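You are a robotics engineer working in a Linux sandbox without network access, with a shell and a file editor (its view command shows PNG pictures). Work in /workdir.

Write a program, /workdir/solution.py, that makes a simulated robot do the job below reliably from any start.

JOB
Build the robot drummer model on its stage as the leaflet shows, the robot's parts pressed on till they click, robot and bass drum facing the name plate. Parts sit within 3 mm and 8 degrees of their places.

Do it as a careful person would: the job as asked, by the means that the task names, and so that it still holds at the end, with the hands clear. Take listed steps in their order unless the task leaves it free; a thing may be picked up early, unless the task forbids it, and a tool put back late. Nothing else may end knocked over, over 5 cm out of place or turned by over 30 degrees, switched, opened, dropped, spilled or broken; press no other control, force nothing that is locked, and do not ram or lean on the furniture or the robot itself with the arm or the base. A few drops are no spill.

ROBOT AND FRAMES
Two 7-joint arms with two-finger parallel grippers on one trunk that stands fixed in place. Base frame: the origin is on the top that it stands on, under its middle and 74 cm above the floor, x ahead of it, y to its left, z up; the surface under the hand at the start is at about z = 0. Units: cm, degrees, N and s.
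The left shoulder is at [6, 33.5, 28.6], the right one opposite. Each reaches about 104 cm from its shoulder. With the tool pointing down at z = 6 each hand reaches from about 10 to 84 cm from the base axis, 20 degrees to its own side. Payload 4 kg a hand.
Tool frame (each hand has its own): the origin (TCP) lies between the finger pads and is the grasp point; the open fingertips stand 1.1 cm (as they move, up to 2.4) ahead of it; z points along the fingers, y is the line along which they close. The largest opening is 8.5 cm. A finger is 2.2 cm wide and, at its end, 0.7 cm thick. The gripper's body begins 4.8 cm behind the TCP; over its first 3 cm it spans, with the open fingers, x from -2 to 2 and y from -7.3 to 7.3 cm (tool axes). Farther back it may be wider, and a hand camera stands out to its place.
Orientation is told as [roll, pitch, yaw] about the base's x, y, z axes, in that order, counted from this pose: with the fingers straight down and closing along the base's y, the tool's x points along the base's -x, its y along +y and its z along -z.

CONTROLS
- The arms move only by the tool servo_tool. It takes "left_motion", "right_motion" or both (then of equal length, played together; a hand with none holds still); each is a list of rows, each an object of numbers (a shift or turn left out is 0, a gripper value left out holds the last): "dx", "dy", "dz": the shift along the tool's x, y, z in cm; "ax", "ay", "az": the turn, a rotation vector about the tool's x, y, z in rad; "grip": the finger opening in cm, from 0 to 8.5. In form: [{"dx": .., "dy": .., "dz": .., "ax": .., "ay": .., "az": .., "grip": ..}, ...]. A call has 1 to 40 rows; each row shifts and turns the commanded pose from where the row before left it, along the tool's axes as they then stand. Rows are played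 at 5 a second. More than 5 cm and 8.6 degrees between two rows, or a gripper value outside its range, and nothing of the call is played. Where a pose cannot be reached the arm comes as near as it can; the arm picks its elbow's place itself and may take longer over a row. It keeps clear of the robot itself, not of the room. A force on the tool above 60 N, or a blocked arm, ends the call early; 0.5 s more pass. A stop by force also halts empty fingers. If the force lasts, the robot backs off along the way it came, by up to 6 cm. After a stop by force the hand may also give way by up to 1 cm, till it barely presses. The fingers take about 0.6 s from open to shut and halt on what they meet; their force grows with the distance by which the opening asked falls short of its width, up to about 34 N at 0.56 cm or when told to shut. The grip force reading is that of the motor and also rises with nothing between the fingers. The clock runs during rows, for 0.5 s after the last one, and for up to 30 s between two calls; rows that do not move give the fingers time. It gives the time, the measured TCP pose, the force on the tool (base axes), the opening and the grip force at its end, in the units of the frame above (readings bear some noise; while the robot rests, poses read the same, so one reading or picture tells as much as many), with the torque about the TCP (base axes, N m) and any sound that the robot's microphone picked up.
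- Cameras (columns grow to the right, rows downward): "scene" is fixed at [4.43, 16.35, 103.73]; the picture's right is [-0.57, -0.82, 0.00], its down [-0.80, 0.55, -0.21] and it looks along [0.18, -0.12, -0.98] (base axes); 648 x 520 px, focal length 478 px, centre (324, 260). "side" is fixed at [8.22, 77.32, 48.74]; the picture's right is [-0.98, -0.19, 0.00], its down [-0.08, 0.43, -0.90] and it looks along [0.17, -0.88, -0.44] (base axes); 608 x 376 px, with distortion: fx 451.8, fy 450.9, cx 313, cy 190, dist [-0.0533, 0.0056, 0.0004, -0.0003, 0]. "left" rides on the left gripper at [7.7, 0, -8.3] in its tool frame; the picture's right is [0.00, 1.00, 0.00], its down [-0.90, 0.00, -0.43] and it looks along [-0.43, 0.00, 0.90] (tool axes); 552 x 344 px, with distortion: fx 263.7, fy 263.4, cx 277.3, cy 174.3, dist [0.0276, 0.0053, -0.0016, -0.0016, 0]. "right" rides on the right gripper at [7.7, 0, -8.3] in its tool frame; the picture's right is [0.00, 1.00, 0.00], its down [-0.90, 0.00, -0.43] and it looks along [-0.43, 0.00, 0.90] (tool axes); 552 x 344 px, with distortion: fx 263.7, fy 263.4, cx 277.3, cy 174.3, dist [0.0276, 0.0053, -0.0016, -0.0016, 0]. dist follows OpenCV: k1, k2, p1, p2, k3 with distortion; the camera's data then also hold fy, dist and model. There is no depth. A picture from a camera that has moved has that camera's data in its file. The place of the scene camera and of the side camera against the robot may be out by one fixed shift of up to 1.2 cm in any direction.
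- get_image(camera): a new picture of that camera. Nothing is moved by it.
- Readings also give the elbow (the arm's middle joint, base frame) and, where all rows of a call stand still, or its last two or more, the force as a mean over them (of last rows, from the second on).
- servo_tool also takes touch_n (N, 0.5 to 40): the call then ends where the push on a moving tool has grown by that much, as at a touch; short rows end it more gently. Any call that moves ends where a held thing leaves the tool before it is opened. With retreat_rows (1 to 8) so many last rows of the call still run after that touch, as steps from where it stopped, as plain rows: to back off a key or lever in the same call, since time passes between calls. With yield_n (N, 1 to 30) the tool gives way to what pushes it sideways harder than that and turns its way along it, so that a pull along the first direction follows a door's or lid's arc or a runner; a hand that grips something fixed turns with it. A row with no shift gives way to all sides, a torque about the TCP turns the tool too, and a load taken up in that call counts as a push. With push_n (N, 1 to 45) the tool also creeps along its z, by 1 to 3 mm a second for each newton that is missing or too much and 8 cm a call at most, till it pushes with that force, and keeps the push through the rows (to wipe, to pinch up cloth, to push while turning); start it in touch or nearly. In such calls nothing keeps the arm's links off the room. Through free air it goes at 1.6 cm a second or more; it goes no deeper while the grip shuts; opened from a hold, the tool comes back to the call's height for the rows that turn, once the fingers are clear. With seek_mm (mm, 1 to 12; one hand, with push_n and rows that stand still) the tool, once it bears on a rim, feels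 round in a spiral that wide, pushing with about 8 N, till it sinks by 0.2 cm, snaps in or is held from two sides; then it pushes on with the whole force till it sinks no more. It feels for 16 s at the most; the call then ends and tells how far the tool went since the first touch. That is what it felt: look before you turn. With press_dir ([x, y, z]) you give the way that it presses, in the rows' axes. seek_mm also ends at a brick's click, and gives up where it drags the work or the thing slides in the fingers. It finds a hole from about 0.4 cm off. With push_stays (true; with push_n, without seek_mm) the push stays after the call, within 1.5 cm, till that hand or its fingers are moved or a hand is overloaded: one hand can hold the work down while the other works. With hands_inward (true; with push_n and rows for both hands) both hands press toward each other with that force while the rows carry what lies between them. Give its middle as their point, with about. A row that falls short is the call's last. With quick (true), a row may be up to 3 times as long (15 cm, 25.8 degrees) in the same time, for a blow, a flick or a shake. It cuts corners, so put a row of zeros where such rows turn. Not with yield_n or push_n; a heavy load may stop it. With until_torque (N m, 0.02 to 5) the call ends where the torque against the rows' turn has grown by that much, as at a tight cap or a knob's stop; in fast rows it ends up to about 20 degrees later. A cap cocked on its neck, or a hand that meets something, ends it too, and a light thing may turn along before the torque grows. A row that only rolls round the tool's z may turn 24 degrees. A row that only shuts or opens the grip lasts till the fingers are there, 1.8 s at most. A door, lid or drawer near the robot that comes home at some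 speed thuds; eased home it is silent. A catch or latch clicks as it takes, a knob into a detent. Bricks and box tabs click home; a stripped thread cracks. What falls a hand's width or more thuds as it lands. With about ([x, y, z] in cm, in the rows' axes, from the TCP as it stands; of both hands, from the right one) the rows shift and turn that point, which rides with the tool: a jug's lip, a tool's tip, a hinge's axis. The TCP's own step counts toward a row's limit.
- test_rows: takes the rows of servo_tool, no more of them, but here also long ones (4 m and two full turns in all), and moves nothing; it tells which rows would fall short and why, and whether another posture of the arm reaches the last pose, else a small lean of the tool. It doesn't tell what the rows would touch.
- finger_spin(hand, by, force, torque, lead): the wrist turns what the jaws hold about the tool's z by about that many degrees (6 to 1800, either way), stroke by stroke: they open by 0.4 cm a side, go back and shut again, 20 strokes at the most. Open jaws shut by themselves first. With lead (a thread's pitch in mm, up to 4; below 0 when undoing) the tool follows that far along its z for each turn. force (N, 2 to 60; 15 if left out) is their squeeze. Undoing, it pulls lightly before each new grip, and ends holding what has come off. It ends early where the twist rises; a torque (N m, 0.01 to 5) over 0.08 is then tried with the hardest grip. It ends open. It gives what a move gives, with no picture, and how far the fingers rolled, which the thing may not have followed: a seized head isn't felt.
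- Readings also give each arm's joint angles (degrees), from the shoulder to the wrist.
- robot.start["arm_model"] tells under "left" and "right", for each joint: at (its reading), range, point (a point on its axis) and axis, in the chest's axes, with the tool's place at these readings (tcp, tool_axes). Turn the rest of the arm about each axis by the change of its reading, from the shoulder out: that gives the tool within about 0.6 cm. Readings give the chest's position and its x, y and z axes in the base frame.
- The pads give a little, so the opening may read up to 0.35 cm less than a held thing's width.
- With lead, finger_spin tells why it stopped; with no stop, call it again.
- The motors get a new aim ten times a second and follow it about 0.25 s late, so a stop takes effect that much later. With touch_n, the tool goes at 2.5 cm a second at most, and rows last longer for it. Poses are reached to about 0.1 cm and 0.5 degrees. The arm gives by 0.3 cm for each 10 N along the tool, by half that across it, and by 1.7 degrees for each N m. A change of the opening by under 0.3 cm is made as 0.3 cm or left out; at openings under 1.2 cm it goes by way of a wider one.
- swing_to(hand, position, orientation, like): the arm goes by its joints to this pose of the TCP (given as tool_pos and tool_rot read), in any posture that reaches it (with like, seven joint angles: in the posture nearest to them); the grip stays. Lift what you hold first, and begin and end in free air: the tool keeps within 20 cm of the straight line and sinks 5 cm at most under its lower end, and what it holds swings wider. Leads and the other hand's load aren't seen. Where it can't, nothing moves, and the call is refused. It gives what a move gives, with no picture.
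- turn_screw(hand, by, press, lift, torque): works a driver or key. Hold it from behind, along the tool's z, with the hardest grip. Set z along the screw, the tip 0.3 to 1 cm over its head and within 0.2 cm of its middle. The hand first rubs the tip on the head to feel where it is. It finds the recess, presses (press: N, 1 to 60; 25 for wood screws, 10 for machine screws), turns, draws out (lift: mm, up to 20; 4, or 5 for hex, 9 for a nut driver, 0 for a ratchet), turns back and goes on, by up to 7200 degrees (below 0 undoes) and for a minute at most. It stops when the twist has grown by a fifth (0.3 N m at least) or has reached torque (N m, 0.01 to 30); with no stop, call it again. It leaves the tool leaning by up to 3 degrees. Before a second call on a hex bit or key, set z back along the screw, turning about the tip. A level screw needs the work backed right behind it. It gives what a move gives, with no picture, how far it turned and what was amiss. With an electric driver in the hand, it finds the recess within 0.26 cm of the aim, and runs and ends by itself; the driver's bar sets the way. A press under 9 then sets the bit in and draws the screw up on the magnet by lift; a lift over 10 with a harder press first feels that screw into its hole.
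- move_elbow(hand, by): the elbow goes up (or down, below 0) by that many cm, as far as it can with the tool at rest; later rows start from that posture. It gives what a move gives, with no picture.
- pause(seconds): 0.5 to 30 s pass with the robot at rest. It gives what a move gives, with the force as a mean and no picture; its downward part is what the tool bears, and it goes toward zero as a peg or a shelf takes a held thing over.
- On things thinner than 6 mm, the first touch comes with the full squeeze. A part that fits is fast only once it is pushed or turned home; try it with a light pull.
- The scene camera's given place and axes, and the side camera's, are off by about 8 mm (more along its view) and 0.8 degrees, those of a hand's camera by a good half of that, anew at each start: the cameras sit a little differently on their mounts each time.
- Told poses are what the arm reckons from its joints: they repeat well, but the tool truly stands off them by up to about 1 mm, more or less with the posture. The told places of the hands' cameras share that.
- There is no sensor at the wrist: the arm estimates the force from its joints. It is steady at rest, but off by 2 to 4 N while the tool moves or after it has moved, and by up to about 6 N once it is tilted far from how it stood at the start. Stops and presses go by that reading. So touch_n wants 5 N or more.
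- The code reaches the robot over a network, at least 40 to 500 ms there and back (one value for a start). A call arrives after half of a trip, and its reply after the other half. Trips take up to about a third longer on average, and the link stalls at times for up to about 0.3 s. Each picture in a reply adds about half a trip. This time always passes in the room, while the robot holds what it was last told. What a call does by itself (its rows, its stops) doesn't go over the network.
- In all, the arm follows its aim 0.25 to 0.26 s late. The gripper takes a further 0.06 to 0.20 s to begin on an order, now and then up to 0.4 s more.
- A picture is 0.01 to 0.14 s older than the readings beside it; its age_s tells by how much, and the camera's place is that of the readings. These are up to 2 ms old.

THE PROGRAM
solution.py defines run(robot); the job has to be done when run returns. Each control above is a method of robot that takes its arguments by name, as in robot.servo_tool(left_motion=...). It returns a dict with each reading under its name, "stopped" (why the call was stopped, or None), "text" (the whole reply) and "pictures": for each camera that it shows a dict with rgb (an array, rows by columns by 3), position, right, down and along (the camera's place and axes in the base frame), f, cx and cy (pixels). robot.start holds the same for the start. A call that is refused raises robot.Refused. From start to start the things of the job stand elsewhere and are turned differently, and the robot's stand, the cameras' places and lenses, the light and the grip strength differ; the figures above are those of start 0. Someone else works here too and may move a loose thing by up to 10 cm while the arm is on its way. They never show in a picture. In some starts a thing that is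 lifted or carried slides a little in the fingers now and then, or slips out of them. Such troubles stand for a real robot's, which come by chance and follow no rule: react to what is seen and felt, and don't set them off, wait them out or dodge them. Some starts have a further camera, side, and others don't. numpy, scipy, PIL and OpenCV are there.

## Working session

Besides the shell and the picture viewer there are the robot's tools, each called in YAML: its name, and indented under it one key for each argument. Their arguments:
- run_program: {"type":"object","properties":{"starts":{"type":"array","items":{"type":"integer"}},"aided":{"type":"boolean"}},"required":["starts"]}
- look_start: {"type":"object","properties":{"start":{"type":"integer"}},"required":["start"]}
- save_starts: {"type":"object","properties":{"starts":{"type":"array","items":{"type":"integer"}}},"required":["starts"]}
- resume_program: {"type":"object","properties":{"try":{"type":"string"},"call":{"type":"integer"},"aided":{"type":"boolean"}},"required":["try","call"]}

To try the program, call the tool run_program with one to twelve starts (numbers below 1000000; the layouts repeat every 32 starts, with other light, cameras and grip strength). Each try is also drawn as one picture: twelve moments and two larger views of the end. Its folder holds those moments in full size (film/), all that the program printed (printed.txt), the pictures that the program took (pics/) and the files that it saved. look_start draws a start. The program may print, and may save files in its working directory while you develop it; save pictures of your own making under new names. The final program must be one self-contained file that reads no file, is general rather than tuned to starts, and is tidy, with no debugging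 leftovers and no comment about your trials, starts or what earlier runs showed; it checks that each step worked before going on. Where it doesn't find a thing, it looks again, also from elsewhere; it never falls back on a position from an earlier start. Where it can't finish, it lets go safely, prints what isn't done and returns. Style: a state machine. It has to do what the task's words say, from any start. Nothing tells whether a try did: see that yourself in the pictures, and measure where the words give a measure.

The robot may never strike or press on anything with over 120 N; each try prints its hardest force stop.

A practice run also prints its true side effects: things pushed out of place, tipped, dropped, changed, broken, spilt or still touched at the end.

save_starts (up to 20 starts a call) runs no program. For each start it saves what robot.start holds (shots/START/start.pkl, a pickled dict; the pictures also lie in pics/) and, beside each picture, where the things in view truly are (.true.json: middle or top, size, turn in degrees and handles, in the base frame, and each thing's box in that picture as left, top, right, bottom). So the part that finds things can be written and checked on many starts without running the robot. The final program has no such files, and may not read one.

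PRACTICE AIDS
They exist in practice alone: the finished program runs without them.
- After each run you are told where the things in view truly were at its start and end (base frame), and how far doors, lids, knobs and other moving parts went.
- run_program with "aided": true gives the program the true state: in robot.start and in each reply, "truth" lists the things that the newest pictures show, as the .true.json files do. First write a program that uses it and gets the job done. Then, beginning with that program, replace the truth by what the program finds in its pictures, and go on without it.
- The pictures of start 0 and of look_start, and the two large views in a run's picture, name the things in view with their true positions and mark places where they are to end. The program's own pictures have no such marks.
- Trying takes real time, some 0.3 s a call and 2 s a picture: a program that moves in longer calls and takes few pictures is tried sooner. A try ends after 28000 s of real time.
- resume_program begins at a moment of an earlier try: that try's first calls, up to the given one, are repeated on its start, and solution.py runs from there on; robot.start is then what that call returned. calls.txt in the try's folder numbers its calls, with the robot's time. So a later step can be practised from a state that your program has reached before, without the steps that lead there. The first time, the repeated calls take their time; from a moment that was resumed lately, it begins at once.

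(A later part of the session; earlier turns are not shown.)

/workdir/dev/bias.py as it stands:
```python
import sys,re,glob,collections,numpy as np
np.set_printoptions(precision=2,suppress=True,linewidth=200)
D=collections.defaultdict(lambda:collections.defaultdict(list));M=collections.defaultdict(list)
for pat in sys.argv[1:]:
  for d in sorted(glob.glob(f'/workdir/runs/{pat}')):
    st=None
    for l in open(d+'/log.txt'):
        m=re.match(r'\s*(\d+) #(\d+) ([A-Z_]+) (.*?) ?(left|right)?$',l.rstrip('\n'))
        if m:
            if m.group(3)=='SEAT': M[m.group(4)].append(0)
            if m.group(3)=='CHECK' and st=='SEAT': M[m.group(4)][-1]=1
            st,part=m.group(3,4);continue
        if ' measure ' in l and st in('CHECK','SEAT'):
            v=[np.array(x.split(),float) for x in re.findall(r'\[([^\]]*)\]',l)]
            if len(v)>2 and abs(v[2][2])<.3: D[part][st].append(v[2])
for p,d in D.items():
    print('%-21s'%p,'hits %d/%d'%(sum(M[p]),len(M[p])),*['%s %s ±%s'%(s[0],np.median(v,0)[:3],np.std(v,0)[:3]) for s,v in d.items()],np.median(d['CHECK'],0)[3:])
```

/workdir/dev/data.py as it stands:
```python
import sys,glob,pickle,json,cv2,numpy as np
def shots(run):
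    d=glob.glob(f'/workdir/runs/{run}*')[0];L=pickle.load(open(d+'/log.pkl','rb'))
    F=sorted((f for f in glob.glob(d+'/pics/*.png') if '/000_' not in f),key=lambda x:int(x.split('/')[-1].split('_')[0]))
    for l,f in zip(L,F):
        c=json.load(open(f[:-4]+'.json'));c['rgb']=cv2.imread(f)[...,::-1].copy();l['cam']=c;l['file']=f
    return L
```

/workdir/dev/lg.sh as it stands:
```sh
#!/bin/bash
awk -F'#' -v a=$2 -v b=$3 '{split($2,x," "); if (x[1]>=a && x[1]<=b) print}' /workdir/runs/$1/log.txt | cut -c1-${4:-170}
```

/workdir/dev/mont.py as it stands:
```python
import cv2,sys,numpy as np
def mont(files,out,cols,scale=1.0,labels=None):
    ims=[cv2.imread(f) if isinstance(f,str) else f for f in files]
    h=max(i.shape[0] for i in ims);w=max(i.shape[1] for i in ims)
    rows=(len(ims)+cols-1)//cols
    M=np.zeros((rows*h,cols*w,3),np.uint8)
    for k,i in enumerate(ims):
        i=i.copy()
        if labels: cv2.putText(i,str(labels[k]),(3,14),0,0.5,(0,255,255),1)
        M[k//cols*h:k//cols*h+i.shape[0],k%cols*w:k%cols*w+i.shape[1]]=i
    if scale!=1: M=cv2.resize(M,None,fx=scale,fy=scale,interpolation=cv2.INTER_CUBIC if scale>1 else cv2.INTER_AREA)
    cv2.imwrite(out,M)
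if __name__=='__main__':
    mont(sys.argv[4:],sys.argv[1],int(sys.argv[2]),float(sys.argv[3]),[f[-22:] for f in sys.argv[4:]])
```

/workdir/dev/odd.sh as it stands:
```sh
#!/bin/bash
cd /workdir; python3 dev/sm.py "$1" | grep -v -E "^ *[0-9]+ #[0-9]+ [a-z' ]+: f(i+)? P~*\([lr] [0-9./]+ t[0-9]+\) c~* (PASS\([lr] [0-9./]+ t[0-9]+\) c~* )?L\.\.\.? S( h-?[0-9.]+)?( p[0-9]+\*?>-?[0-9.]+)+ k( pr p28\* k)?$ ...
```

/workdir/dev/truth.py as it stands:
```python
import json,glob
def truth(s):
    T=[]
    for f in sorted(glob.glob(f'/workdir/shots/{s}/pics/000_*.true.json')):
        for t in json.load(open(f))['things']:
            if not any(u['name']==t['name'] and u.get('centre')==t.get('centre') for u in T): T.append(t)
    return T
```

```bash
cd /workdir; dev/odd.sh '031_*' 2>&1 | cut -c1-420 | head -120; python3 dev/bias.py '03[01]_*' | tail -30
```

```text
== 031_start1035
 460 #177 left arm: f P(r 1.28/1.25 t23) c PASS SET_DOWN h-6.88 fi P(r 1.61/1.55 t37) c PASS(l 1.21/1.20 t23) c L.. S h0.18 p8>0.15 k pr p30* k
1098 #445 small tom: f P !! the fingers did not close on it#456  fiii P(r 2.97/3.00 t14) c L.. S h-0.00 p8>-0.02 k
1315 #538 small cymstand: f P(r 1.21/1.20 t23) c L... S h1.05 p12>1.02 L... S h0.15 p8>0.14 k
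== 031_start1036
 346 #172 left arm: f P(r 1.19/1.20 t20) c L.. S h0.79 L.. S h0.11 p8>0.09 k pr p28* k
 718 #377 small tom: f P(r 2.99/3.00 t2) c L.. S h0.87 p12>0.82 L.. S h0.87 p12>0.82 L.. S h-0.01 p8>-0.04 k
== 031_start1039
 323 #121 right arm: f P(r 1.20/1.20 t10) c L.. S h0.79 L.. S h0.11 p8>0.09 k pr p28* k
 954 #385 large tom: f P !! it is not where it was#389  fiii P(l 3.95/4.00 t30) c L.. S h-0.07 p8>-0.10 k
1037 #428 small tom: f P(l 1.93/2.00 t19) c PASS(r 3.00/3.00 t43) c L.. S h0.85 p12>0.81 L.. S h-0.03 p8>-0.05 k
== 031_start1041
 753 #384 large cymstand: f P(l 1.15/1.20 t15) h1.94 c !! it has slipped from the fingers#391  fiiii P(l 1.20/1.20 t35) c L.. S h0.02 p8>-0.00 k
== 031_start1042
 410 #167 left arm: f P(r 1.32/1.25 t23) c PASS SET_DOWN h-7.77 fiii P(r 1.32/1.20 t21) c L.... S h0.85 L..... !! it does not hold still over its peg#235  c L.. S h0.90 L.. S h0.88 L.... S h0.93 L... S h1.00 !! it does not go onto its peg#286  c L.. S h0.90 L.
 675 #345 torso: k
 675 #347 left arm: fii P(r 1.60/1.55 t7) c PASS(l 1.20/1.20 t27) c L.. S h0.19 p8>0.15 k pr p38* k
 903 #453 snare dru: f P !! it is not where it was#458  fiii P(r 4.31/4.40 t0) c L.. S h0.01 p8>0.01 k
== 031_start1045
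 228 #97 right arm: f P(r 1.60/1.55 t27) c PASS(l 1.20/1.20 t14) c L.. S h0.76 L.. S h0.09 p8>0.07 k pr p28* k
 357 #157 left arm: fii P(l-lean 1.35/1.25 t13) c PASS SET_DOWN h-7.51 fii P(l 1.60/1.55 t17) c PASS(r 1.20/1.20 t65) c L.. S h0.73 L.. S h0.09 p8>0.04 k pr p30* k
 625 #267 head: fiii P !! the fingers did not close on it#285  fiiiii P(r 2.60/2.65 t10) c L.. S h0.69 p12>0.41 p28*>-0.03 k
 893 #390 bass drum: f P(l 4.00/4.00 t0) c L.. S h1.17 p12>1.15 L.. S h0.08 p8>0.07 k
1006 #453 small tom: f P(r 3.00/3.00 t14) c L.. S h0.88 p12>0.83 L.. S h0.92 p12>0.88 L.. S h0.95 p12>0.90 L.. S h0.87 p12>0.03 p8>0.03 k
legs                  hits 12/12 S [0.   0.01 0.02] ±[0.01 0.01 0.01] C [-0.01  0.01  0.03] ±[0.01 0.02 0.01] [-0.18  0.05  0.01]
torso                 hits 12/12 S [ 0.   -0.01 -0.02] ±[0.02 0.01 0.02] C [ 0.   -0.01 -0.02] ±[0.01 0.02 0.02] [ 0.44 -0.56  0.16]
right arm             hits 12/15 S [-0.01 -0.01  0.11] ±[0.02 0.02 0.02] C [0.   0.   0.08] ±[0.01 0.02 0.08] [1.94 0.31 0.  ]
left arm              hits 12/24 S [ 0.01 -0.01  0.13] ±[0.02 0.02 0.02] C [0.  0.  0.1] ±[0.01 0.02 0.09] [ 1.94 -0.18 -0.01]
head                  hits 12/12 S [-0.01  0.03  0.06] ±[0.03 0.03 0.04] C [-0.01  0.01  0.08] ±[0.02 0.01 0.02] [ 0.11  0.18 -0.03]
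snare drum            hits 12/12 S [ 0.01 -0.01  0.01] ±[0.02 0.02 0.03] C [ 0.01  0.   -0.01] ±[0.02 0.02 0.03] [ 0.08 -0.01  0.  ]
floor tom             hits 12/13 S [ 0.   -0.01 -0.01] ±[0.03 0.06 0.03] C [-0.01  0.   -0.04] ±[0.03 0.04 0.03] [0. 0. 0.]
bass drum             hits 12/21 S [0.01 0.02 0.08] ±[0.05 0.03 0.01] C [-0.01  0.03  0.04] ±[0.07 0.04 0.02] [0.29 0.39 0.13]
large tom             hits 12/15 S [-0.04 -0.01 -0.07] ±[0.05 0.03 0.02] C [-0.04 -0.03 -0.07] ±[0.06 0.04 0.01] [-0.42  0.06  0.  ]
small tom             hits 12/18 S [ 0.01  0.01 -0.04] ±[0.07 0.05 0.03] C [-0.01  0.   -0.06] ±[0.05 0.05 0.03] [ 0.25 -0.15  0.  ]
large cymbal's stand  hits 12/12 S [-0.01 -0.01  0.03] ±[0.03 0.02 0.02] C [ 0.01 -0.01  0.01] ±[0.02 0.03 0.03] [-0.04 -0.11  0.  ]
small cymbal's stand  hits 12/13 S [0.   0.01 0.04] ±[0.03 0.02 0.04] C [0.01 0.01 0.02] ±[0.02 0.02 0.02] [-0.03 -0.07  0.  ]
large cymbal          hits 12/12 S [-0.01  0.01 -0.04] ±[0.04 0.03 0.02] C [ 0.01  0.01 -0.02] ±[0.03 0.02 0.01] [0.23 0.07 0.  ]
small cymbal          hits 12/12 S [ 0.01  0.01 -0.05] ±[0.04 0.03 0.02] C [ 0.    0.01 -0.02] ±[0.02 0.02 0.02] [-0.14 -0.1   0.  ]
```

```bash
cd /workdir; dev/odd.sh '031_start1042' | head -3; dev/lg.sh 031_start1042 165 350 | cut -c1-210 | head -150
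```

```text
== 031_start1042
 410 #167 left arm: f P(r 1.32/1.25 t23) c PASS SET_DOWN h-7.77 fiii P(r 1.32/1.20 t21) c L.... S h0.85 L..... !! it does not hold still over its peg#235  c L.. S h0.90 L.. S h0.88 L.... S h0.93 L... S h1.00 !! it does not go onto its peg#286  c L.. S h0.90 L.
 675 #345 torso: k
 410 #165 CHECK right arm right
 410 #167    measure 2 [0.79 0.53 0.66] stage [-0.03  0.02  0.08] [-0.01 -0.03 -0.04 -0.07  0.16 -0.03] [-0.01 -0.01  0.01  0.47 -0.14  0.38]
 410 #167 FIND left arm right
 410 #167 PICK left arm right
 420 #170    refine True 0.65 [-0.04 -0.01  0.02  0.   -0.39  0.56]
 426 #173    grip right at [ 25.31 -37.34   1.65] g [ 2.49 -3.11  0.63] [-0.94  0.34  0.  ] w 1.32/1.25 tilt 23
 428 #174 CARRY left arm right
 428 #175    load True 0.71 [ 0.02 -0.09 -0.14  1.02 -0.87 -0.49]
 428 #175 PASS_ON left arm right
 428 #175 SET_DOWN left arm right
 439 #177    stop right row 17 ( [ 43.54 -31.88   5.  ] [ 0.4 -0.1  0.4] h -7.77
 442 #179 FIND left arm right
 461 #186    confirm left arm True 0.23 False [ 42.31 -32.96   0.87  -7.91 -25.56 129.18]
 472 #190    confirm left arm True 0.25 False [ 42.33 -32.93   0.86  -8.48 -22.73 129.92]
 477 #192    confirm left arm True 0.27 True [ 42.35 -32.99   0.88  -9.23 -13.36 130.15]
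 477 #192 PICK left arm right
 487 #195    refine True 0.51 [ 0.09  0.16  0.08 13.05 -7.76 -0.3 ]
 493 #198    grip right at [ 42.15 -33.03   0.91] g [ 0.   -3.6   2.58] [ 0.    0.34 -0.94] w 1.32/1.20 tilt 21
 495 #199 CARRY left arm right
 495 #200    load True 0.31 [ 0.04  0.23 -0.23 -1.15  0.01 -3.25]
 516 #204    watch [13.5  -3.64 15.19] own [-13.64   0.33  11.21]
 516 #204 LINE_UP left arm right
 516 #206    load True 0.40 [-0.06 -0.02  0.1   0.09 -0.95  0.52]
 516 #206    measure 2 [0.72 0.4  0.54] stage [-0.03 -0.01 -0.07] [0.01 0.09 3.42 1.63 0.03 0.27] [-0.01 -0.03 -0.02  0.25  0.07  0.34]
 520 #210    load True 0.39 [-0.15 -0.01 -0.14  0.01 -3.87  0.56]
 520 #210    measure 2 [0.73 0.39 0.5 ] stage [-0.   -0.   -0.01] [ 0.02  0.07  1.36  3.59 -0.02 -1.  ] [-0.   -0.02 -0.02  0.29 -0.08  0.65]
 523 #213    load True 0.38 [ 0.16  0.01  0.01  0.11  2.72 -0.09]
 523 #213    measure 2 [0.73 0.38 0.51] stage [-0.    0.03 -0.01] [ 0.   -0.09  1.19 -3.22  0.4   0.08] [-0.   -0.03 -0.02  0.31 -0.12  0.9 ]
 526 #216    load True 0.37 [ 0.09 -0.06  0.01  0.33  0.91  0.44]
 526 #216    measure 2 [0.73 0.38 0.51] stage [ 0.01 -0.04  0.02] [ 0.   -0.06  1.17 -1.36 -0.21  0.01] [-0.   -0.02 -0.02  0.3  -0.07  0.78]
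 526 #216 SEAT left arm right
 530 #218    stop right row 7 (r [39.55 -5.71 13.05] [-2.4  0.3  2.9] h 0.85
 532 #219 LINE_UP left arm right
 532 #221    load True 0.41 [-0.09  0.04 -0.03 -0.06 -1.06 -0.04]
 532 #221    measure 2 [0.72 0.42 0.52] stage [-0.01  0.03 -0.  ] [-0.06 -0.01  2.89  1.69  0.14  0.63] [-0.01 -0.02 -0.02  0.26  0.02  0.45]
 536 #225    load True 0.37 [-0.1  -0.03 -0.1   0.41 -2.68  0.18]
 536 #225    measure 2 [0.73 0.36 0.5 ] stage [ 0.01 -0.01 -0.  ] [ 0.05  0.12  1.38  2.94  0.02 -0.64] [-0.   -0.02 -0.02  0.3  -0.11  0.76]
 539 #228    load True 0.38 [ 0.19 -0.01  0.    0.02  2.85  0.14]
 539 #228    measure 2 [0.73 0.37 0.51] stage [-0.    0.01 -0.  ] [ 0.01 -0.2   1.11 -3.39 -0.   -0.34] [-0.   -0.03 -0.02  0.26 -0.12  0.93]
 542 #231    load True 0.39 [-0.18 -0.05 -0.1   0.39 -3.39  0.31]
 542 #231    measure 2 [0.73 0.36 0.51] stage [-0.   -0.01  0.01] [-0.05  0.22  1.46  4.62 -0.23  0.17] [-0.01 -0.02 -0.02  0.29 -0.04  0.7 ]
 544 #234    load True 0.38 [ 0.28  0.    0.07 -0.13  4.84  0.32]
 544 #234    measure 2 [0.72 0.38 0.49] stage [-0. -0. -0.] [ 0.04 -0.23  1.08 -4.41  0.27 -0.27] [ 0.   -0.03 -0.02  0.31 -0.15  0.86]
 547 #235   !! it does not hold still over its peg
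 547 #235 RECOVER left arm right
 549 #238    measure 2 [0.7] stage [ 0.03 -0.04  0.03]
 549 #238 CARRY left arm right
 549 #239    load True 0.35 [-0.26 -0.04  0.33  0.45 -0.21  0.39]
 554 #241    watch [14.15  0.   15.14] own [-13.74   0.06  12.12]
 554 #241 LINE_UP left arm right
 554 #243    load True 0.40 [ 0.28  0.02 -0.33 -0.12  1.1   0.04]
 554 #243    measure 2 [0.7  0.41 0.58] stage [-0.02  0.02 -0.01] [-0.02 -0.38  3.77 -0.8  -0.29  1.33] [-0.01 -0.02 -0.02  0.24  0.11  0.09]
 558 #247    load True 0.39 [-0.06 -0.01 -0.04  0.18 -0.95 -0.07]
 558 #247    measure 2 [0.72 0.39 0.57] stage [ 0.01  0.   -0.01] [ 0.04  0.08  1.29  0.36  0.09 -0.53] [-0.01 -0.02 -0.02  0.33 -0.02  0.49]
 558 #247 SEAT left arm right
 563 #249    stop right row 6 (r [39.46 -5.72 13.11] [-2.6  0.2  2.9] h 0.90
 564 #250 LINE_UP left arm right
 564 #252    load True 0.38 [-0.13 -0.01 -0.1   0.02 -2.97  0.67]
 564 #252    measure 2 [0.71 0.39 0.58] stage [-0.01 -0.01 -0.  ] [-0.03 -0.16  2.81 -0.66 -0.25  0.22] [-0.01 -0.01 -0.02  0.27  0.01  0.34]
 569 #256    load True 0.38 [-0.01 -0.03 -0.01  0.2  -0.15  0.24]
 569 #256    measure 2 [0.71 0.4  0.57] stage [ 0. -0. -0.] [-0.   -0.08  1.28 -0.16  0.08  0.14] [-0.   -0.02 -0.02  0.35 -0.05  0.42]
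 569 #256 SEAT left arm right
 573 #258    stop right row 6 (r [39.69 -5.83 13.06] [-1.6  2.7  1.6] h 0.88
 575 #259 LINE_UP left arm right
 575 #261    load True 0.42 [ 0.   -0.01 -0.02 -0.08  0.2   0.72]
 575 #261    measure 2 [0.7  0.42 0.59] stage [-0.    0.02  0.01] [ 0.14  0.07  2.89 -0.16 -0.15 -0.42] [-0.01 -0.02 -0.01  0.24  0.    0.45]
 579 #265    load True 0.32 [-0.15 -0.06 -0.13  0.21 -3.36  0.51]
 579 #265    measure 2 [0.72 0.36 0.58] stage [ 0.01 -0.03 -0.01] [-0.    0.28  1.49  4.69 -0.02  0.33] [-0.   -0.02 -0.02  0.32 -0.01  0.5 ]
 582 #268    load True 0.41 [ 0.17 -0.04  0.08  0.05  3.83  0.77]
 582 #268    measure 2 [0.72 0.41 0.57] stage [-0.01  0.01 -0.01] [ 0.03 -0.2   1.08 -3.86  0.26 -0.71] [-0.   -0.02 -0.02  0.34 -0.06  0.61]
 584 #271    load True 0.36 [-0.03 -0.   -0.07  0.34 -0.44 -0.22]
 584 #271    measure 2 [0.72 0.37 0.57] stage [-0.    0.01  0.02] [ 0.01  0.05  1.33  0.75 -0.38  0.2 ] [-0.01 -0.02 -0.02  0.32 -0.02  0.47]
 584 #271 SEAT left arm right
 589 #273    stop right row 6 (r [39.51 -5.54 13.15] [-0.2 -0.3  0.7] h 0.93
 590 #274 LINE_UP left arm right
 590 #276    load True 0.37 [-0.13 -0.01 -0.07 -0.21 -2.59  0.77]
 590 #276    measure 2 [0.71 0.4  0.6 ] stage [-0.01 -0.01  0.  ] [-0.18  0.11  3.01  3.95 -0.12  0.23] [-0.01 -0.02 -0.01  0.31  0.08  0.31]
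 595 #280    load True 0.37 [ 0.25 -0.04  0.04  0.28  4.85  0.58]
 595 #280    measure 2 [0.72 0.37 0.56] stage [ 0.   -0.   -0.01] [ 0.01 -0.18  1.13 -4.95  0.1  -0.6 ] [-0.   -0.02 -0.02  0.31 -0.03  0.56]
 598 #283    load True 0.31 [-0.06 -0.02 -0.08  0.36 -0.26  0.31]
 598 #283    measure 2 [0.72 0.41 0.56] stage [ 0.   -0.01 -0.  ] [-0.04  0.07  1.32  1.68 -0.11  0.13] [-0.01 -0.02 -0.02  0.35 -0.09  0.64]
 598 #283 SEAT left arm right
 602 #285    stop right row 6 (r [39.44 -5.85 13.16] [ 0.  -0.3  1.4] h 1.00
 604 #286   !! it does not go onto its peg
 604 #286 RECOVER left arm right
 605 #289    measure 2 [0.68] stage [ 0.03 -0.04  0.03]
 605 #289 CARRY left arm right
 605 #290    load True 0.40 [ 0.04 -0.08  0.19  0.2   0.86  0.23]
 610 #292    watch [13.66  3.71 15.13] own [-13.52   0.27  11.84]
 610 #292 LINE_UP left arm right
 610 #294    load True 0.44 [ 0.11  0.   -0.12 -0.1   0.69  0.71]
 610 #294    measure 2 [0.71 0.44 0.61] stage [-0.01  0.05 -0.03] [-0.1  -0.17  3.56 -0.75  0.15  0.5 ] [-0.   -0.01 -0.02  0.26  0.05  0.03]
 614 #298    load True 0.43 [-0.08  0.   -0.05  0.15 -0.81 -0.14]
 614 #298    measure 2 [0.74 0.44 0.61] stage [0.01 0.   0.  ] [ 0.02  0.05  1.23 -0.05 -0.07  0.09] [-0.01 -0.01 -0.02  0.35 -0.04  0.16]
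 614 #298 SEAT left arm right
 619 #300    stop right row 7 (r [39.78 -5.67 13.11] [ 0.5 -0.1  1.3] h 0.90
 621 #301 LINE_UP left arm right
 621 #303    load True 0.44 [ 0.02 -0.03 -0.08  0.19 -0.68  1.2 ]
 621 #303    measure 2 [0.72 0.45 0.61] stage [-0.02  0.01 -0.01] [-0.02  0.21  2.91  0.78 -0.15  0.12] [-0.01 -0.01 -0.02  0.32  0.1  -0.  ]
 625 #307    load True 0.44 [-0.01 -0.01 -0.03  0.15  0.87  0.16]
 625 #307    measure 2 [0.74 0.45 0.6 ] stage [-0.01  0.   -0.  ] [ 0.01 -0.02  1.15 -0.67  0.23 -0.32] [-0.   -0.02 -0.02  0.36 -0.04  0.12]
 625 #307 SEAT left arm right
 630 #309    stop right row 7 (r [39.39 -5.56 13.08] [ 0.3 -0.1  2.8] h 0.90
 631 #310 LINE_UP left arm right
 631 #312    load True 0.43 [ 0.03 -0.02 -0.04  0.16 -0.48  0.32]
 631 #312    measure 2 [0.72 0.45 0.61] stage [ 0.01 -0.01  0.01] [-0.09 -0.21  2.84 -0.25  0.09  0.07] [-0.01 -0.01 -0.01  0.31 -0.01  0.14]
 635 #316    load True 0.41 [-0.1  -0.02 -0.09  0.22 -0.71  0.22]
 635 #316    measure 2 [0.73 0.43 0.61] stage [ 0.02 -0.   -0.  ] [ 0.04  0.07  1.27 -1.11  0.08 -0.13] [-0.   -0.01 -0.02  0.36 -0.04  0.17]
 635 #316 SEAT left arm right
 640 #318    stop right row 7 (r [39.58 -5.89 13.  ] [-0.2 -0.9  0.3] h 0.89
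 641 #319 LINE_UP left arm right
 641 #321    load True 0.48 [-0.03  0.   -0.05  0.09 -1.69 -0.03]
 641 #321    measure 2 [0.72 0.45 0.6 ] stage [-0.04 -0.01 -0.01] [ 0.19 -0.01  2.84  0.95  0.01 -0.02] [-0.01 -0.01 -0.02  0.33 -0.03  0.18]
 645 #325    load True 0.42 [-0.15 -0.03 -0.08  0.43 -1.75  0.35]
 645 #325    measure 2 [0.74 0.41 0.61] stage [0.03 0.03 0.01] [-0.03  0.09  1.36  1.05 -0.46  0.07] [-0.   -0.01 -0.02  0.34 -0.04  0.13]
 645 #325 SEAT left arm right
 650 #327    stop right row 6 (r [39.69 -5.62 13.16] [-1.5  0.5 -0.4] h 0.96
 651 #328 LINE_UP left arm right
 651 #330    load True 0.43 [ 0.09 -0.02 -0.02 -0.02  0.42  0.51]
 651 #330    measure 2 [0.72 0.45 0.61] stage [-0.01  0.    0.01] [-0.18  0.06  2.9  -0.52  0.63  0.  ] [-0.01 -0.01 -0.02  0.32  0.03  0.07]
 656 #334    load True 0.43 [-0.09 -0.03 -0.01  0.32 -0.31  0.21]
 656 #334    measure 2 [0.73 0.41 0.6 ] stage [ 0.    0.   -0.01] [ 0.06  0.05  1.28  0.26 -0.21  0.15] [-0.   -0.01 -0.02  0.37 -0.02  0.09]
 656 #334 SEAT left arm right
 660 #336    stop right row 7 (r [39.34 -5.72 13.12] [-0.8  0.3  1.4] h 0.93
 662 #337   !! it does not go onto its peg
 662 #337 RECOVER left arm right
 663 #340    measure 2 [0.7] stage [ 0.02 -0.07  0.03]
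 663 #340 CARRY left arm right
 663 #341    load True 0.36 [ 0.13 -0.01 -0.01  0.22  0.46  0.19]
 663 #341 SET_DOWN left arm right
 672 #343    stop right row 16 ( [ 36.33 -21.75   3.64] [-0.9  2.5  3.2] h -8.49
 675 #345 CHECK torso right
 675 #347    measure 2 [0.66 0.56 0.38] stage [0.01 0.07 0.03] [ 0.02  0.02  0.    0.79 -0.    0.5 ] [-0.    0.   -0.   -0.06 -0.01  0.16]
 675 #347 FIND left arm right
```

```bash
cd /workdir; cat dev/pv.py; sed -n 1,80p dev/dv.py; dev/py dev/pv.py 031_start1042 186 190 192 195 200 206
```

```text
# usage: pv.py RUN n1 n2 ... [crop=cx,cy,size] : montage of the get_image calls with those numbers
from dv import *
run=sys.argv[1];R=replies(run);ims=[]
for a in sys.argv[2:]:
    n,*c=a.split(':');n=int(n)
    while R[n][0]!='get_image': n+=1
    im=list(decode(R[n][2])['pictures'].values())[0]['rgb'][...,::-1];im=(255*(im/255.)**.7).astype(np.uint8)
    if c:
        x,y,s=map(int,c[0].split(','));im=cv2.resize(cv2.getRectSubPix(im,(int(s*1.6),s),(x,y)),(640,400),interpolation=cv2.INTER_CUBIC)
    else: im=cv2.resize(im,(640,400),interpolation=cv2.INTER_CUBIC)
    cv2.putText(im,f'{n} {R[n][1]["camera"]}',(5,18),0,.6,(0,255,255),2);ims.append(im)
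mont(ims,'/workdir/tmp/a.png',2)
import sys,time; sys.path[:0]=['/workdir','/workdir/dev']
import glob,re,types,pickle
import numpy as np,cv2
np.set_printoptions(precision=2,suppress=True,linewidth=170)
S=types.ModuleType('S');exec(compile(''.join(open(f).read() for f in sorted(glob.glob('/workdir/dev/src/[0-9]*.py'))),'/workdir/tmp/lib.py','exec'),S.__dict__)
open('/workdir/tmp/lib.py','w').write(''.join(open(f).read() for f in sorted(glob.glob('/workdir/dev/src/[0-9]*.py'))))
from data import shots
from mont import mont
from truth import truth
class H:
    def __init__(s,n): s.name=n;s.mount=np.eye(4)
def pics(run):
    hands={n:H(n) for n in ('left','right')};L=shots(run)
    for l in L:
        l['pic']=S.Picture(hands[l['hand']],l['cam'],[(S.gripper(l['widths'][n]),l['tools'][n]) for n in hands])
    return L,hands
COL=[(0,255,0),(0,128,255),(255,255,0),(255,0,255),(0,0,255),(0,255,255),(255,255,255),(0,255,0),(0,100,255),(255,0,255)]
def draw(pic,placed,centre=None,size=110,scale=4,solids=(),rot=True):
    cam=pic.camera
    if centre is None: centre=pic.project(S.carry(placed[0][1],placed[0][0].centre[None]))[0][0]
    M=np.array([[scale,0,scale*(size/2-centre[0])],[0,scale,scale*(size/2-centre[1])]],float)
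    im=cv2.warpAffine((255*(pic.rgb[...,::-1]/255.)**.8).astype(np.uint8),M,(int(size*scale),int(size*scale)),flags=cv2.INTER_CUBIC)
    for i,(sh,fr) in enumerate(placed):
        P,N,a,b=S.outline(pic,cam,sh,fr,[*solids,*pic.screens,*placed[:i],*placed[i+1:]])
        if not len(P): continue
        uv=pic.project(P)[0]@M[:,:2].T+M[:,2]
        for q,c in zip(uv,sh.colours[a]): cv2.circle(im,(int(q[0]*16),int(q[1]*16)),16,COL[c],-1,cv2.LINE_AA,4)
    return cv2.rotate(im,cv2.ROTATE_180) if rot else im
def calibrate(L,hands,T0,shape,reaches=(14,10,7,5,3,2,2)):
    g=S.Guess(T0,(1,1,.01),(.02,.02,3));m={h:S.Guess(S.EYE,.6,.6) for h in hands.values()}
    P=[l['pic'] for l in L]
    f,c=S.settle([(shape,g,S.EYE)],P,[],reaches,m)
    for h in m: h.mount=h.mount@m[h].pose
    return g.pose,f
def mo(T):
    v=S.to_motion(T);return np.r_[v[:3],np.degrees(v[3:])]

def oldpics(run,hands):
    import json
    out=[]
    for f in sorted(glob.glob(f'/workdir/runs/{run}*/pics/*.png')):
        n=f[:-4].split('_')[-1]
        if n not in hands or '/000_' in f: continue
        c=json.load(open(f[:-4]+'.json'));c['rgb']=cv2.imread(f)[...,::-1].copy()
        cam=S.pose((7.7,0,-8.3),S.axes((-.4304,0,.9026),(0,1,0)))
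        out.append(dict(pic=S.Picture(hands[n],c,[(S.gripper(8.5),S.camera_pose(c)@S.inverse(cam))]),file=f,n=f.split('/')[-1][:3]))
    return out
def true_pose(t,shape):
    return S.pose(t['centre'])@S.turn(S.Z,t['yaw'])@S.pose(-shape.centre*(1,1,0)-(0,0,t['size'][2]/2))
def fitdims(src,call,groups,rounds=(4,3,2,2,2),sig=.15,fixed=()):
    """groups: (pictures, Guess, solids). src: function source."""
    lits=[];
    for li,line in enumerate(src.split('\n')):
        for m in re.finditer(r'(?<![\w.])\d+\.\d+',line): lits.append((li,m.start(),m.end(),float(m.group())))
    keys=sorted({(l[0],l[3]) for l in lits if l[3] not in fixed and '#fix' not in src.split('\n')[l[0]]});x0=np.array([k[1] for k in keys]);x=x0.copy()
    def text(x,fmt='%.5f'):
        L=src.split('\n')
        for li,a,b,v in lits[::-1]:
            if (li,v) in keys: L[li]=L[li][:a]+fmt%x[keys.index((li,v))]+L[li][b:]
        return '\n'.join(L)
    def build(x):
        ns=dict(S.__dict__);exec(text(x),ns);return eval(call,ns)
    for reach in rounds:
        sh=build(x);D=[(build(x+d),build(x-d)) for d in np.eye(len(x))*.004]
        n=len(x)+6*len(groups);A=[];b=[];W=[]
        for gi,(P,g,sol) in enumerate(groups):
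            S.settle([(sh,g,S.EYE)],P,sol,(reach+1,reach))
            for p in P:
                cam=p.camera;pts,nor,own,out=S.outline(p,cam,sh,g.pose,[*sol,*p.screens])
                if not len(pts): continue
                flat=(nor@cam[:3,:3])[:,:2];o,w=S.find_edges(p,p.project(pts)[0],S.unit(flat),sh.colours[own],out,reach)
                pull=nor*(p.focal/((pts-cam[:3,3])@cam[:3,2])/S.length(flat))[:,None]@g.pose[:3,:3];loc=S.carry(S.inverse(g.pose),pts)
                J=np.zeros((len(pts),n));J[:,len(x)+6*gi:len(x)+6*gi+6]=np.c_[pull,np.cross(loc,pull)]
                for k in np.unique(own):
                    m=own==k;V=sh.pieces[k].points;dn=S.length(loc[m][:,None]-V);sup=pull[m]@V.T;sup=(sup-sup.max(1,keepdims=True))/S.length(pull[m])[:,None]
                    ww=np.exp(sup/.01)/(dn+.02);ww/=ww.sum(1,keepdims=True)
                    for j,(a,c) in enumerate(D):
                        dV=(a.pieces[k].points-c.pieces[k].points)/.008
                        if np.abs(dV).max()>1e-3: J[m,j]=((ww@dV)*pull[m]).sum(1)
                A.append(J);b.append(o);W.append(w)
```

View /workdir/tmp/a.png

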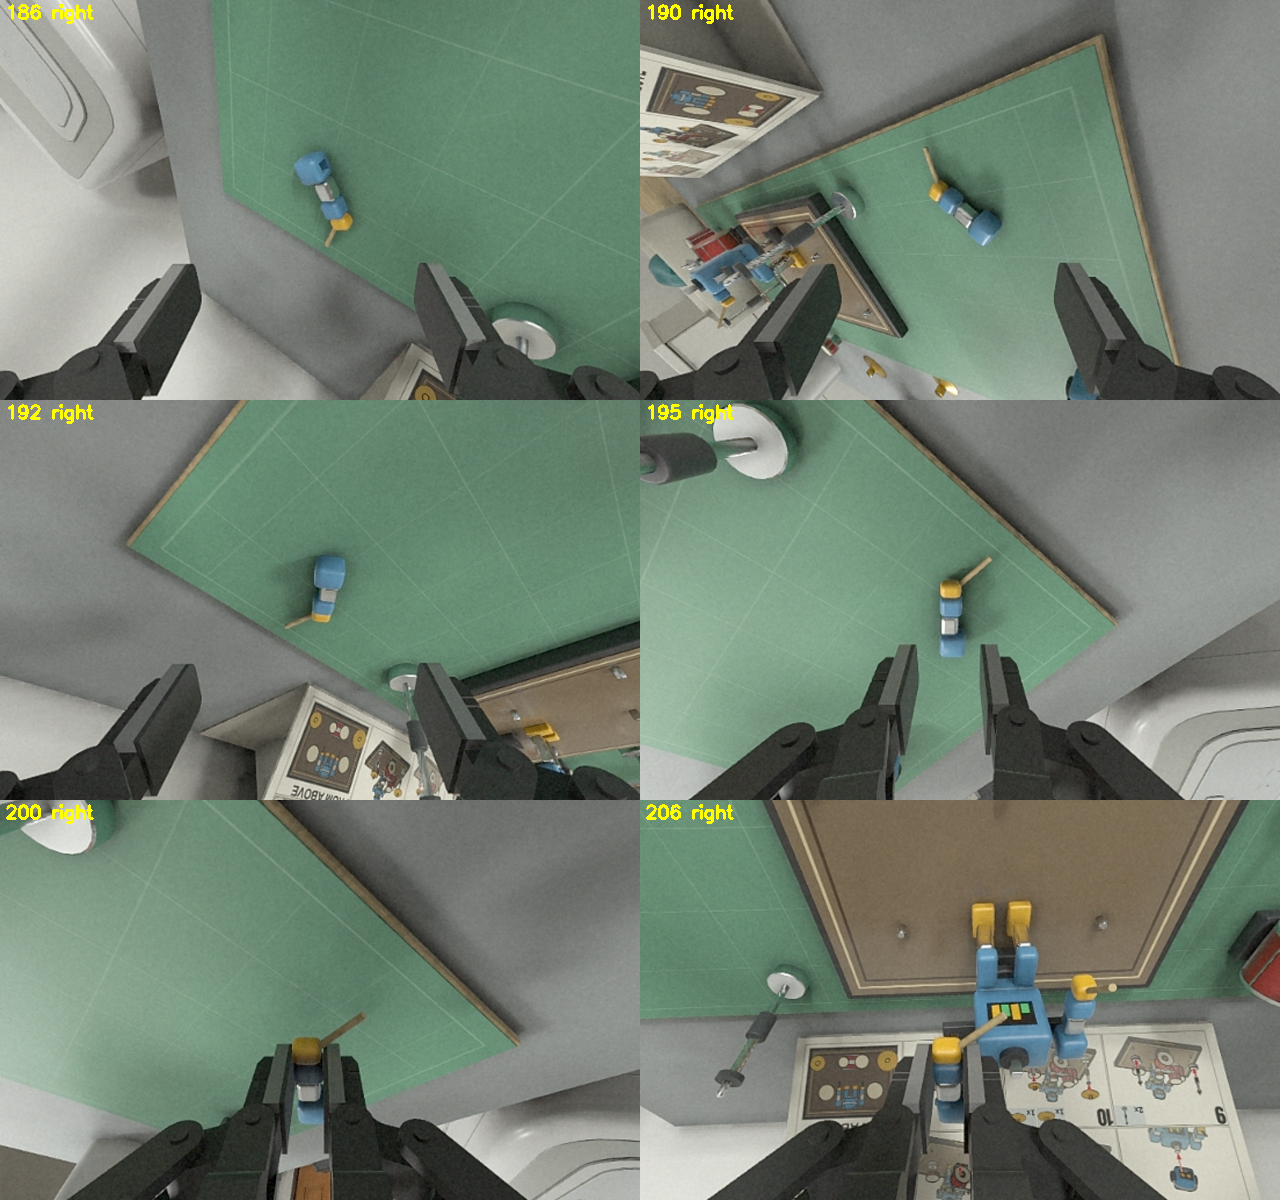

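```bash
cd /workdir; cat dev/lg.sh; cat dev/log.py | head -90; sed -n 80,200p dev/dv.py
```

```text
#!/bin/bash
awk -F'#' -v a=$2 -v b=$3 '{split($2,x," "); if (x[1]>=a && x[1]<=b) print}' /workdir/runs/$1/log.txt | cut -c1-${4:-170}


# ---- dev only: logging and snapshots
def _snapshot(b,state):
    sc=b.scene;idx=lambda p:None if p is None else sc.parts.index(p)
    plain=lambda o:{k:v for k,v in vars(o).items() if v is None or isinstance(v,(int,float,bool,str,np.ndarray,np.generic))}
    return dict(n=vars(b.cell.robot).get('n',0),state=state,part=idx(b.part),hand=b.hand and b.hand.name,builder={k:v for k,v in plain(b).items() if k not in('part','hand')},
        things=[plain(t) for t in b.cell.things],pictures=[[vars(q).get('n') for q in p.pictures] for p in sc.parts],
        hands=[{**plain(h),'load':idx(h.load)} for h in b.cell.hands],clock=b.cell.reading['clock'])


def _logged(folder='.'):
    f=open(folder+'/log.txt','w');g=open(folder+'/snaps.pkl','wb');np.set_printoptions(precision=2,suppress=True,linewidth=200);st={}
    def log(*a): print('%4.0f #%d'%(st['b'].cell.reading['clock'],vars(st['b'].cell.robot).get('n',0)),*a,file=f,flush=True)
    def wrap(cls,name,before=None,after=None):
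        if not hasattr(cls,name): return
        old=getattr(cls,name)
        def new(self,*a,**k):
            if cls is Builder: st['b']=self
            c=before(self,*a,**k) if before else None
            try: r=old(self,*a,**k)
            except Setback as e:
                if cls is Builder and name.upper() in State.__members__: log('  !!',e)
                raise
            if after: after(self,r,c,*a,**k)
            return r
        setattr(cls,name,new)
    def mo(T): v=to_motion(T);return np.r_[v[:3],np.degrees(v[3:])]
    def enter(b,n):
        pickle.dump(_snapshot(b,n.upper()),g);g.flush()
        if n!='choose': log(n.upper(),b.part.name if b.part else '',b.hand.name if b.hand else '')
    for s in State:
        wrap(Builder,s.name.lower(),lambda b,n=s.name.lower(): enter(b,n))
    wrap(Hand,'picture',None,lambda h,r,c: setattr(r,'n',vars(h.cell.robot).get('n',0)))
    wrap(Builder,'close_on',None,lambda b,r,c,hand,grasp,width,lean=EYE: log('   grip',hand.name+('' if np.allclose(lean,EYE) else '-LEAN'),'at',b.part.pose[:3,3],'g',grasp[:3,3],grasp[:3,2],'w %.2f/%.2f'%(hand.width,width),'tilt %.0f'%angle(hand.tool[:3,2],-Z)))
    wrap(Scene,'locate_load',lambda s,h,*p:h.hold,lambda s,r,c,h,*p: log('   load',r,'%.2f'%st['share'],mo(pose(c[:3,3]*0,c[:3,:3])@inverse(c)@h.hold@pose(rotation=c[:3,:3].T))))
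    wrap(Scene,'refine',lambda s,p,q:p.pose,lambda s,r,c,p,q: log('   refine',r,'%.2f'%st['share'],mo(inverse(c)@p.pose)))
    wrap(Scene,'measure',lambda s,P,Q:(s.stage.pose,st.update(sh=[])),lambda s,r,c,P,Q: log('   measure',len(Q),np.array(st['sh']),'stage',mo(inverse(c[0])@s.stage.pose)[[0,1,5]],*[mo(inverse(p.seat)@p.pose) for p in P]))
    wrap(Scene,'confirm',None,lambda s,r,c,p,*a: log('   confirm',p.name,r,'%.2f'%st['share'],p.certain,mo(p.pose) if p.pose is not None else None) if st['b'].part else None)
    wrap(Scene,'find_parts',None,lambda s,r,c,P,Q: log('   found',[(p.name,p.pose is not None) for p in P if p.pose is None or not p.certain]))
    wrap(Hand,'push',lambda h,*F,**k:h.tool,lambda h,r,c,*F,**k: log('   push',F,k,h.tool[:3,3]-c[:3,3],h.cell.sounds,h.read('contact_force'),'h %.2f'%h.load.misfit[1] if h.load else ''))
    wrap(Hand,'servo',None,lambda h,r,c,*a,**k: r and log('   stop',h.name,r.replace('stopped in ','').replace(': the force on the tool changed by as much as was asked','')[:90 if 'as was asked' not in r else 8],h.tool[:3,3],h.read('contact_force'),'h %.2f'%h.load.misfit[1] if h.load else ''))
    wrap(Cell,'try_to_go',None,lambda s,r,c,h,e,*a: r or log('   no way',h.name,e[:3,3],e[:3,2]))
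    wrap(Scene,'watch',None,lambda s,r,c,h: log('   watch',(h.other.tool@h.other.camera)[:3,3]-h.load.seat[:3,3],'own',(h.tool@h.camera)[:3,3]-h.load.seat[:3,3]))
    old=share
    def sh(*a): v=old(*a);st['share']=v;st.setdefault('sh',[]).append(v);return v
    globals()['share']=sh
    return log


def run(robot):
    log=_logged();b=Builder(Recorder(robot))
    b.run()
    log('END',b.setbacks,time.process_time())
    print('clock %.0f setbacks %d'%(b.cell.reading['clock'],b.setbacks))
                A.append(J);b.append(o);W.append(w)
        A=np.vstack(A);b=np.concatenate(b);W=np.concatenate(W)
        fi=np.r_[np.full(len(x),sig),np.concatenate([g.spread for _,g,_ in groups])]**-2.;c0=np.r_[x-x0,np.concatenate([S.to_motion(g.change) for _,g,_ in groups])];st=np.zeros(n)
        for sc in (reach,reach/2,reach/3,reach/3):
            wt=A.T*W/(1+((b-A@st)/sc)**2);Hs=wt@A+np.diag(fi);st=np.linalg.solve(Hs,wt@b-fi*c0)
        x=x+st[:len(x)]
        for gi,(_,g,_) in enumerate(groups): g.change=g.change@S.from_motion(st[len(x)+6*gi:][:6])
    print(text(x,'%.2f'),'\n  med res %.2f'%np.median(np.abs(b)))
    return build(x)
def source(name,f='/workdir/dev/src/21_parts.py'):
    s=open(f).read();a=s.index(f'def {name}(');return s[a:s.index('\n\n\n',a)]
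_R={}
def run13(n):
    if n not in _R:
        L,h=pics(f'013_start{n}');M=pickle.load(open('/workdir/tmp/mounts.pkl','rb'))[f'013_start{n}']
        for k in h: h[k].mount=M[k]
        _R[n]=(L,h)
    return _R[n]
def part_groups(n,name,idx,held,shape,yaw_fix=0,round_=False):
    """on-table group and held group"""
    L,h=run13(n)
    def tp(l,near=None):
        ts=[t for t in l['truth'] if t['name']==name]
        if not ts: return None
        cam=l['pic'].camera
        t=min(ts,key=lambda t:S.angle(S.unit(np.array(t['centre'])-cam[:3,3]),cam[:3,2]))
        return S.pose(t['centre'])@S.turn(S.Z,t['yaw']+yaw_fix)@S.pose(-shape.centre*(1,1,0)-(0,0,t['size'][2]/2)),t
    G=[]
    T,t=tp(L[idx[0]]);G.append(([L[i]['pic'] for i in idx],S.Guess(T,(.3,.3,.15),(.5,.5,.1 if round_ else 5)),[]))
    if held:
        T,t2=tp(L[held[0]]) or tp(L[held[1]]);G.append(([L[i]['pic'] for i in held],S.Guess(T,(.3,.3,.2),(3,3,.1 if round_ else 5)),[]))
    return G
def show(G,shape,out='/workdir/tmp/a.png',size=110,scale=3.4,cols=4):
    mont([draw(p,[(shape,g.pose)],size=size,scale=scale*1.,rot=False) for P,g,_ in G for p in P],out,cols)
def wire(pic,placed,scale=1.5,gamma=.6):
    im=cv2.resize(pic.rgb[...,::-1].copy(),None,fx=scale,fy=scale,interpolation=cv2.INTER_CUBIC)
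    im=(255*(im/255.)**gamma).astype(np.uint8)
    for sh,fr in placed:
      for p in sh.pieces:
        P=S.carry(fr,p.points);loc=(P-pic.camera[:3,3])@pic.camera[:3,2]
        if loc.min()<2: continue
        uv=pic.project(P)[0]*scale
        cv2.polylines(im,[cv2.convexHull(np.int32(uv))],True,(0,255,0),1,cv2.LINE_AA)
    return im
def replies(run):
    d=glob.glob(f'/workdir/runs/{run}')[0];out=[]
    with open(d+'/replies.pkl','rb') as f:
        while True:
            try: out.append(pickle.load(f))
            except EOFError: break
    return out
def decode(r):
    if isinstance(r,dict):
        r=dict(r);r['pictures']={c:{**p,'rgb':cv2.imdecode(p['rgb'],1)} for c,p in r['pictures'].items()}
    return r
class Replay:
    class Refused(Exception): pass
    class End(BaseException): pass
    def __init__(s,run,stop=None,start=0):
        s.R=replies(run);s.start=decode(s.R[0][2]);s.i=start;s.stop=stop or len(s.R)
    def __getattr__(s,name):
        def call(**k):
            s.i+=1
            if s.i>=min(s.stop,len(s.R)): raise s.End()
            n,_,r=s.R[s.i]
            if n!=name: raise s.End(f'diverged at {s.i}: {n} vs {name}')
            if isinstance(r,str): raise s.Refused(r)
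            return decode(r)
        return call
def all_pictures(run,upto=None):
    """cell and the pictures of a run, without replaying the program"""
    rp=Replay(run);cell=S.Cell(rp);P=[]
    for i,(n,k,r) in enumerate(rp.R):
        if n=='get_image':
            rp.i=i-1;p=[h for h in cell.hands if h.name==k['camera']][0].picture();p.n=i;p.truth=r.get('truth');p.clock=cell.reading['clock'];P.append(p)
            if upto and len(P)>=upto: break
        elif isinstance(r,dict): cell.reading=r
    return cell,P
CLS=np.array([(60,140,60),(60,100,150),(255,120,0),(0,0,255),(0,230,255),(220,255,255),(150,150,150),(30,30,30)],np.uint8)
def classmap(p): return CLS[p.classes.argmax(-1)]
NAMES={'legs':'seated robot legs','torso':'robot torso','right arm':'robot arm','left arm':'robot arm','head':'robot head','snare drum':'model snare drum','floor tom':'model floor tom','bass drum':'model bass drum','large tom':'large model tom','small tom':'small model tom',"large cymbal's stand":'model cymbal stand',"small cymbal's stand":'model cymbal stand','large cymbal':'large model cymbal','small cymbal':'small model cymbal'}
def room(n):
    cell,P=all_pictures(f'015_start{n}');sc=S.Scene(cell);st,bo,le,m=pickle.load(open('/workdir/tmp/rooms.pkl','rb'))[n]
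    sc.stage.pose,sc.leaflet.pose,sc.unseen.pose=st,le,None;sc.board.pose=sc.furniture.pose=sc.rack.pose=bo
    for h,k in zip(cell.hands,m): h.mount=k
    return cell,sc,P
def versus(part,T,tr):
    c=S.carry(T,part.shape.centre[None])[0];ts=[t for t in tr if t['name']==NAMES[part.name]]
    if not ts: return 'no truth',False
    t=min(ts,key=lambda t:S.length(c-t['centre']));d=S.length(c-t['centre']);tilt=S.angle(T[:3,2],S.Z);yaw=np.degrees(np.arctan2(T[1,0],T[0,0]))
    dy=0 if part.kind.is_round else (yaw-t['yaw']+180)%360-180
    return 'd %.2f tilt %3.0f/%3.0f dyaw %4.0f'%(d,tilt,t['tilt'],dy),d<.7 and abs(tilt-t['tilt'])<12 and (abs(dy)<12 or t['tilt']>40)
def staged(n,k):
    cell,sc,P=room(n)
    for p,T in zip(sc.parts,pickle.load(open(f'/workdir/tmp/parts{n}.pkl','rb'))): p.pose=T
    for p in sc.parts[:k]: p.pose=p.seat;p.seated=True
    return cell,sc,S.Planner(cell),sc.parts[k]
def why(cell,hand,part,frame,top=8):
    G,W,C=part.kind.grasps;T=(frame@part.kind.spins[:,None]@G).reshape(-1,4,4);W=np.tile(W,len(part.kind.spins))
    tilt=S.angle(T[:,:3,2],-S.Z);lee=np.min([hand.leeway(f) for f in (T,T@S.BACK,S.LIFT@T)],0);ok=(tilt<72)&(lee>4);print(hand.name,'tilt ok',(tilt<72).sum(),'reach ok',ok.sum())
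    idx=np.flatnonzero(ok);things=[t for t in cell.things if t.pose is not None and t is not part];R=np.full((len(things),len(idx)),9.)
    for i,t in enumerate(things):
        for w in np.unique(W[idx]):
            m=W[idx]==w;t0=T[idx[m]]
            for f,sp in ((t0,0),(t0,S.SPARE),(t0@S.shift(z=-2.5),S.SPARE),(t0@S.BACK,S.SPARE),(S.LIFT@t0,0)):
                R[i,m]=np.minimum(R[i,m],cell.clearance(hand,f,w+sp,skip=[o for o in cell.things if o is not t]))
    for j in np.argsort(-R.min(0))[:top]: print('   g',idx[j]%len(G),'w',W[idx[j]],'tilt %d lee %d'%(tilt[idx[j]],lee[idx[j]]),[(things[i].name,round(float(R[i,j]),2)) for i in np.argsort(R[:,j])[:2]])
def replay(run,stop=None,folder=None):
    import os;folder=folder or '/workdir/tmp';S.pickle=pickle;S.time=time
    exec(open('/workdir/dev/log.py').read(),S.__dict__);S._logged(folder)
    class R(Replay):
        def __getattr__(s,name):
            f=Replay.__getattr__(s,name)
            def call(**k):
                s.n=s.i+1;return f(**k)
            return call
    rp=R(run,stop);rp.n=0;b=S.Builder(rp)
    try: b.run()
    except Replay.End as e: print('end',e)
    return b
def snaps(run):
```

```bash
cd /workdir; sed -n 200,260p dev/dv.py
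```

```text
def snaps(run):
    out=[]
    with open(glob.glob(f'/workdir/runs/{run}')[0]+'/snaps.pkl','rb') as f:
        while True:
            try: out.append(pickle.load(f))
            except EOFError: return out
class Past:
    """a run's replies and snapshots; at(n) gives a Builder in the state that began last before call n"""
    def __init__(s,run):
        s.rp=Replay(run);s.R=s.rp.R;s.snaps=snaps(run);s.b=S.Builder(s.rp)
    def reading(s,n,move=True):
        while s.R[n][0]=='get_image' or not isinstance(s.R[n][2],dict): n-=1
        holds={h:h.hold for h in s.b.cell.hands if h.load and move};s.b.cell.reading=s.R[n][2]
        for h,k in holds.items(): h.load.pose=h.tool@k
    def picture(s,n):
        c=s.b.cell;old=c.reading;keep=[(h.load,h.load.pose) for h in c.hands if h.load];s.reading(n);s.rp.i=n-1
        p=[h for h in c.hands if h.name==s.R[n][1]['camera']][0].picture();p.n=n;c.reading=old
        for l,T in keep: l.pose=T
        return p
    def pictures(s,a,b): return [s.picture(n) for n in range(a,b+1) if s.R[n][0]=='get_image']
    def load(s,sn,pictures=False):
        b=s.b;sc=b.scene;vars(b).update(sn['builder']);b.part=None if sn['part'] is None else sc.parts[sn['part']]
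        b.hand=next((h for h in b.cell.hands if h.name==sn['hand']),None)
        for t,d in zip(b.cell.things,sn['things']): vars(t).update({k:v for k,v in d.items() if k in('pose','seated','clicked','done','certain','tries')})
        for h,d in zip(b.cell.hands,sn['hands']): vars(h).update({k:v for k,v in d.items() if k!='hold'});h.first_hold=d.get('first_hold',d.get('hold'));h.load=None if d['load'] is None else sc.parts[d['load']]
        s.reading(sn['n'],False)
        if pictures:
            for p,L in zip(sc.parts,sn['pictures']): p.pictures=[s.picture(n) for n in L if n] if p is b.part else []
        return b
    def at(s,n,state=None,pictures=False): return s.load([sn for sn in s.snaps if sn['n']<=n and state in(None,sn['state'])][-1],pictures)
def why_path(c,hand,end,w,count=8):
    ld=hand.load and (hand.load.shape,hand.hold);start=hand.aim;sr,er=c.clearance(hand,np.array([start,end]),w,ld,[hand.load])
    import collections;K=collections.Counter()
    for k,d in enumerate(c.detours(hand,start,end)):
        path=start[None];res=None
        for stop in [*d,end]:
            if np.allclose(stop,path[-1],atol=1e-3): continue
            legs=[S.glide(path[-1],stop,l) for l in (0,1)];ok=[l for l in legs if hand.leeway(l).min()>min(hand.leeway(start[None])[0]-1,0)]
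            if not ok:
                j=hand.posture(legs[0])[0];res='joint%d'%(1+np.minimum(j-S.JOINT_LOW,S.JOINT_HIGH-j).min(0).argmin()),'';break
            path=np.concatenate([path,ok[0]])
        else:
            want=np.minimum(1.7,np.min([h+.1*np.maximum(S.length(path[:,:3,3]-t[:3,3])-6,0) for h,t in((sr,start),(er,end))],0))-.2
            R={t.name:(c.clearance(hand,path,w,ld,[o for o in c.things if o is not t])-want) for t in c.things if t.pose is not None and t is not hand.load}
            n=min(R,key=lambda n:R[n].min());res=n if R[n].min()<0 else 'OK','%.2f at %s'%(R[n].min(),path[R[n].argmin(),:3,3].round())
        K[res[0]]+=1
        if k<count: print('  ',k,*res,end=';')
    print('\n  ',K)
```

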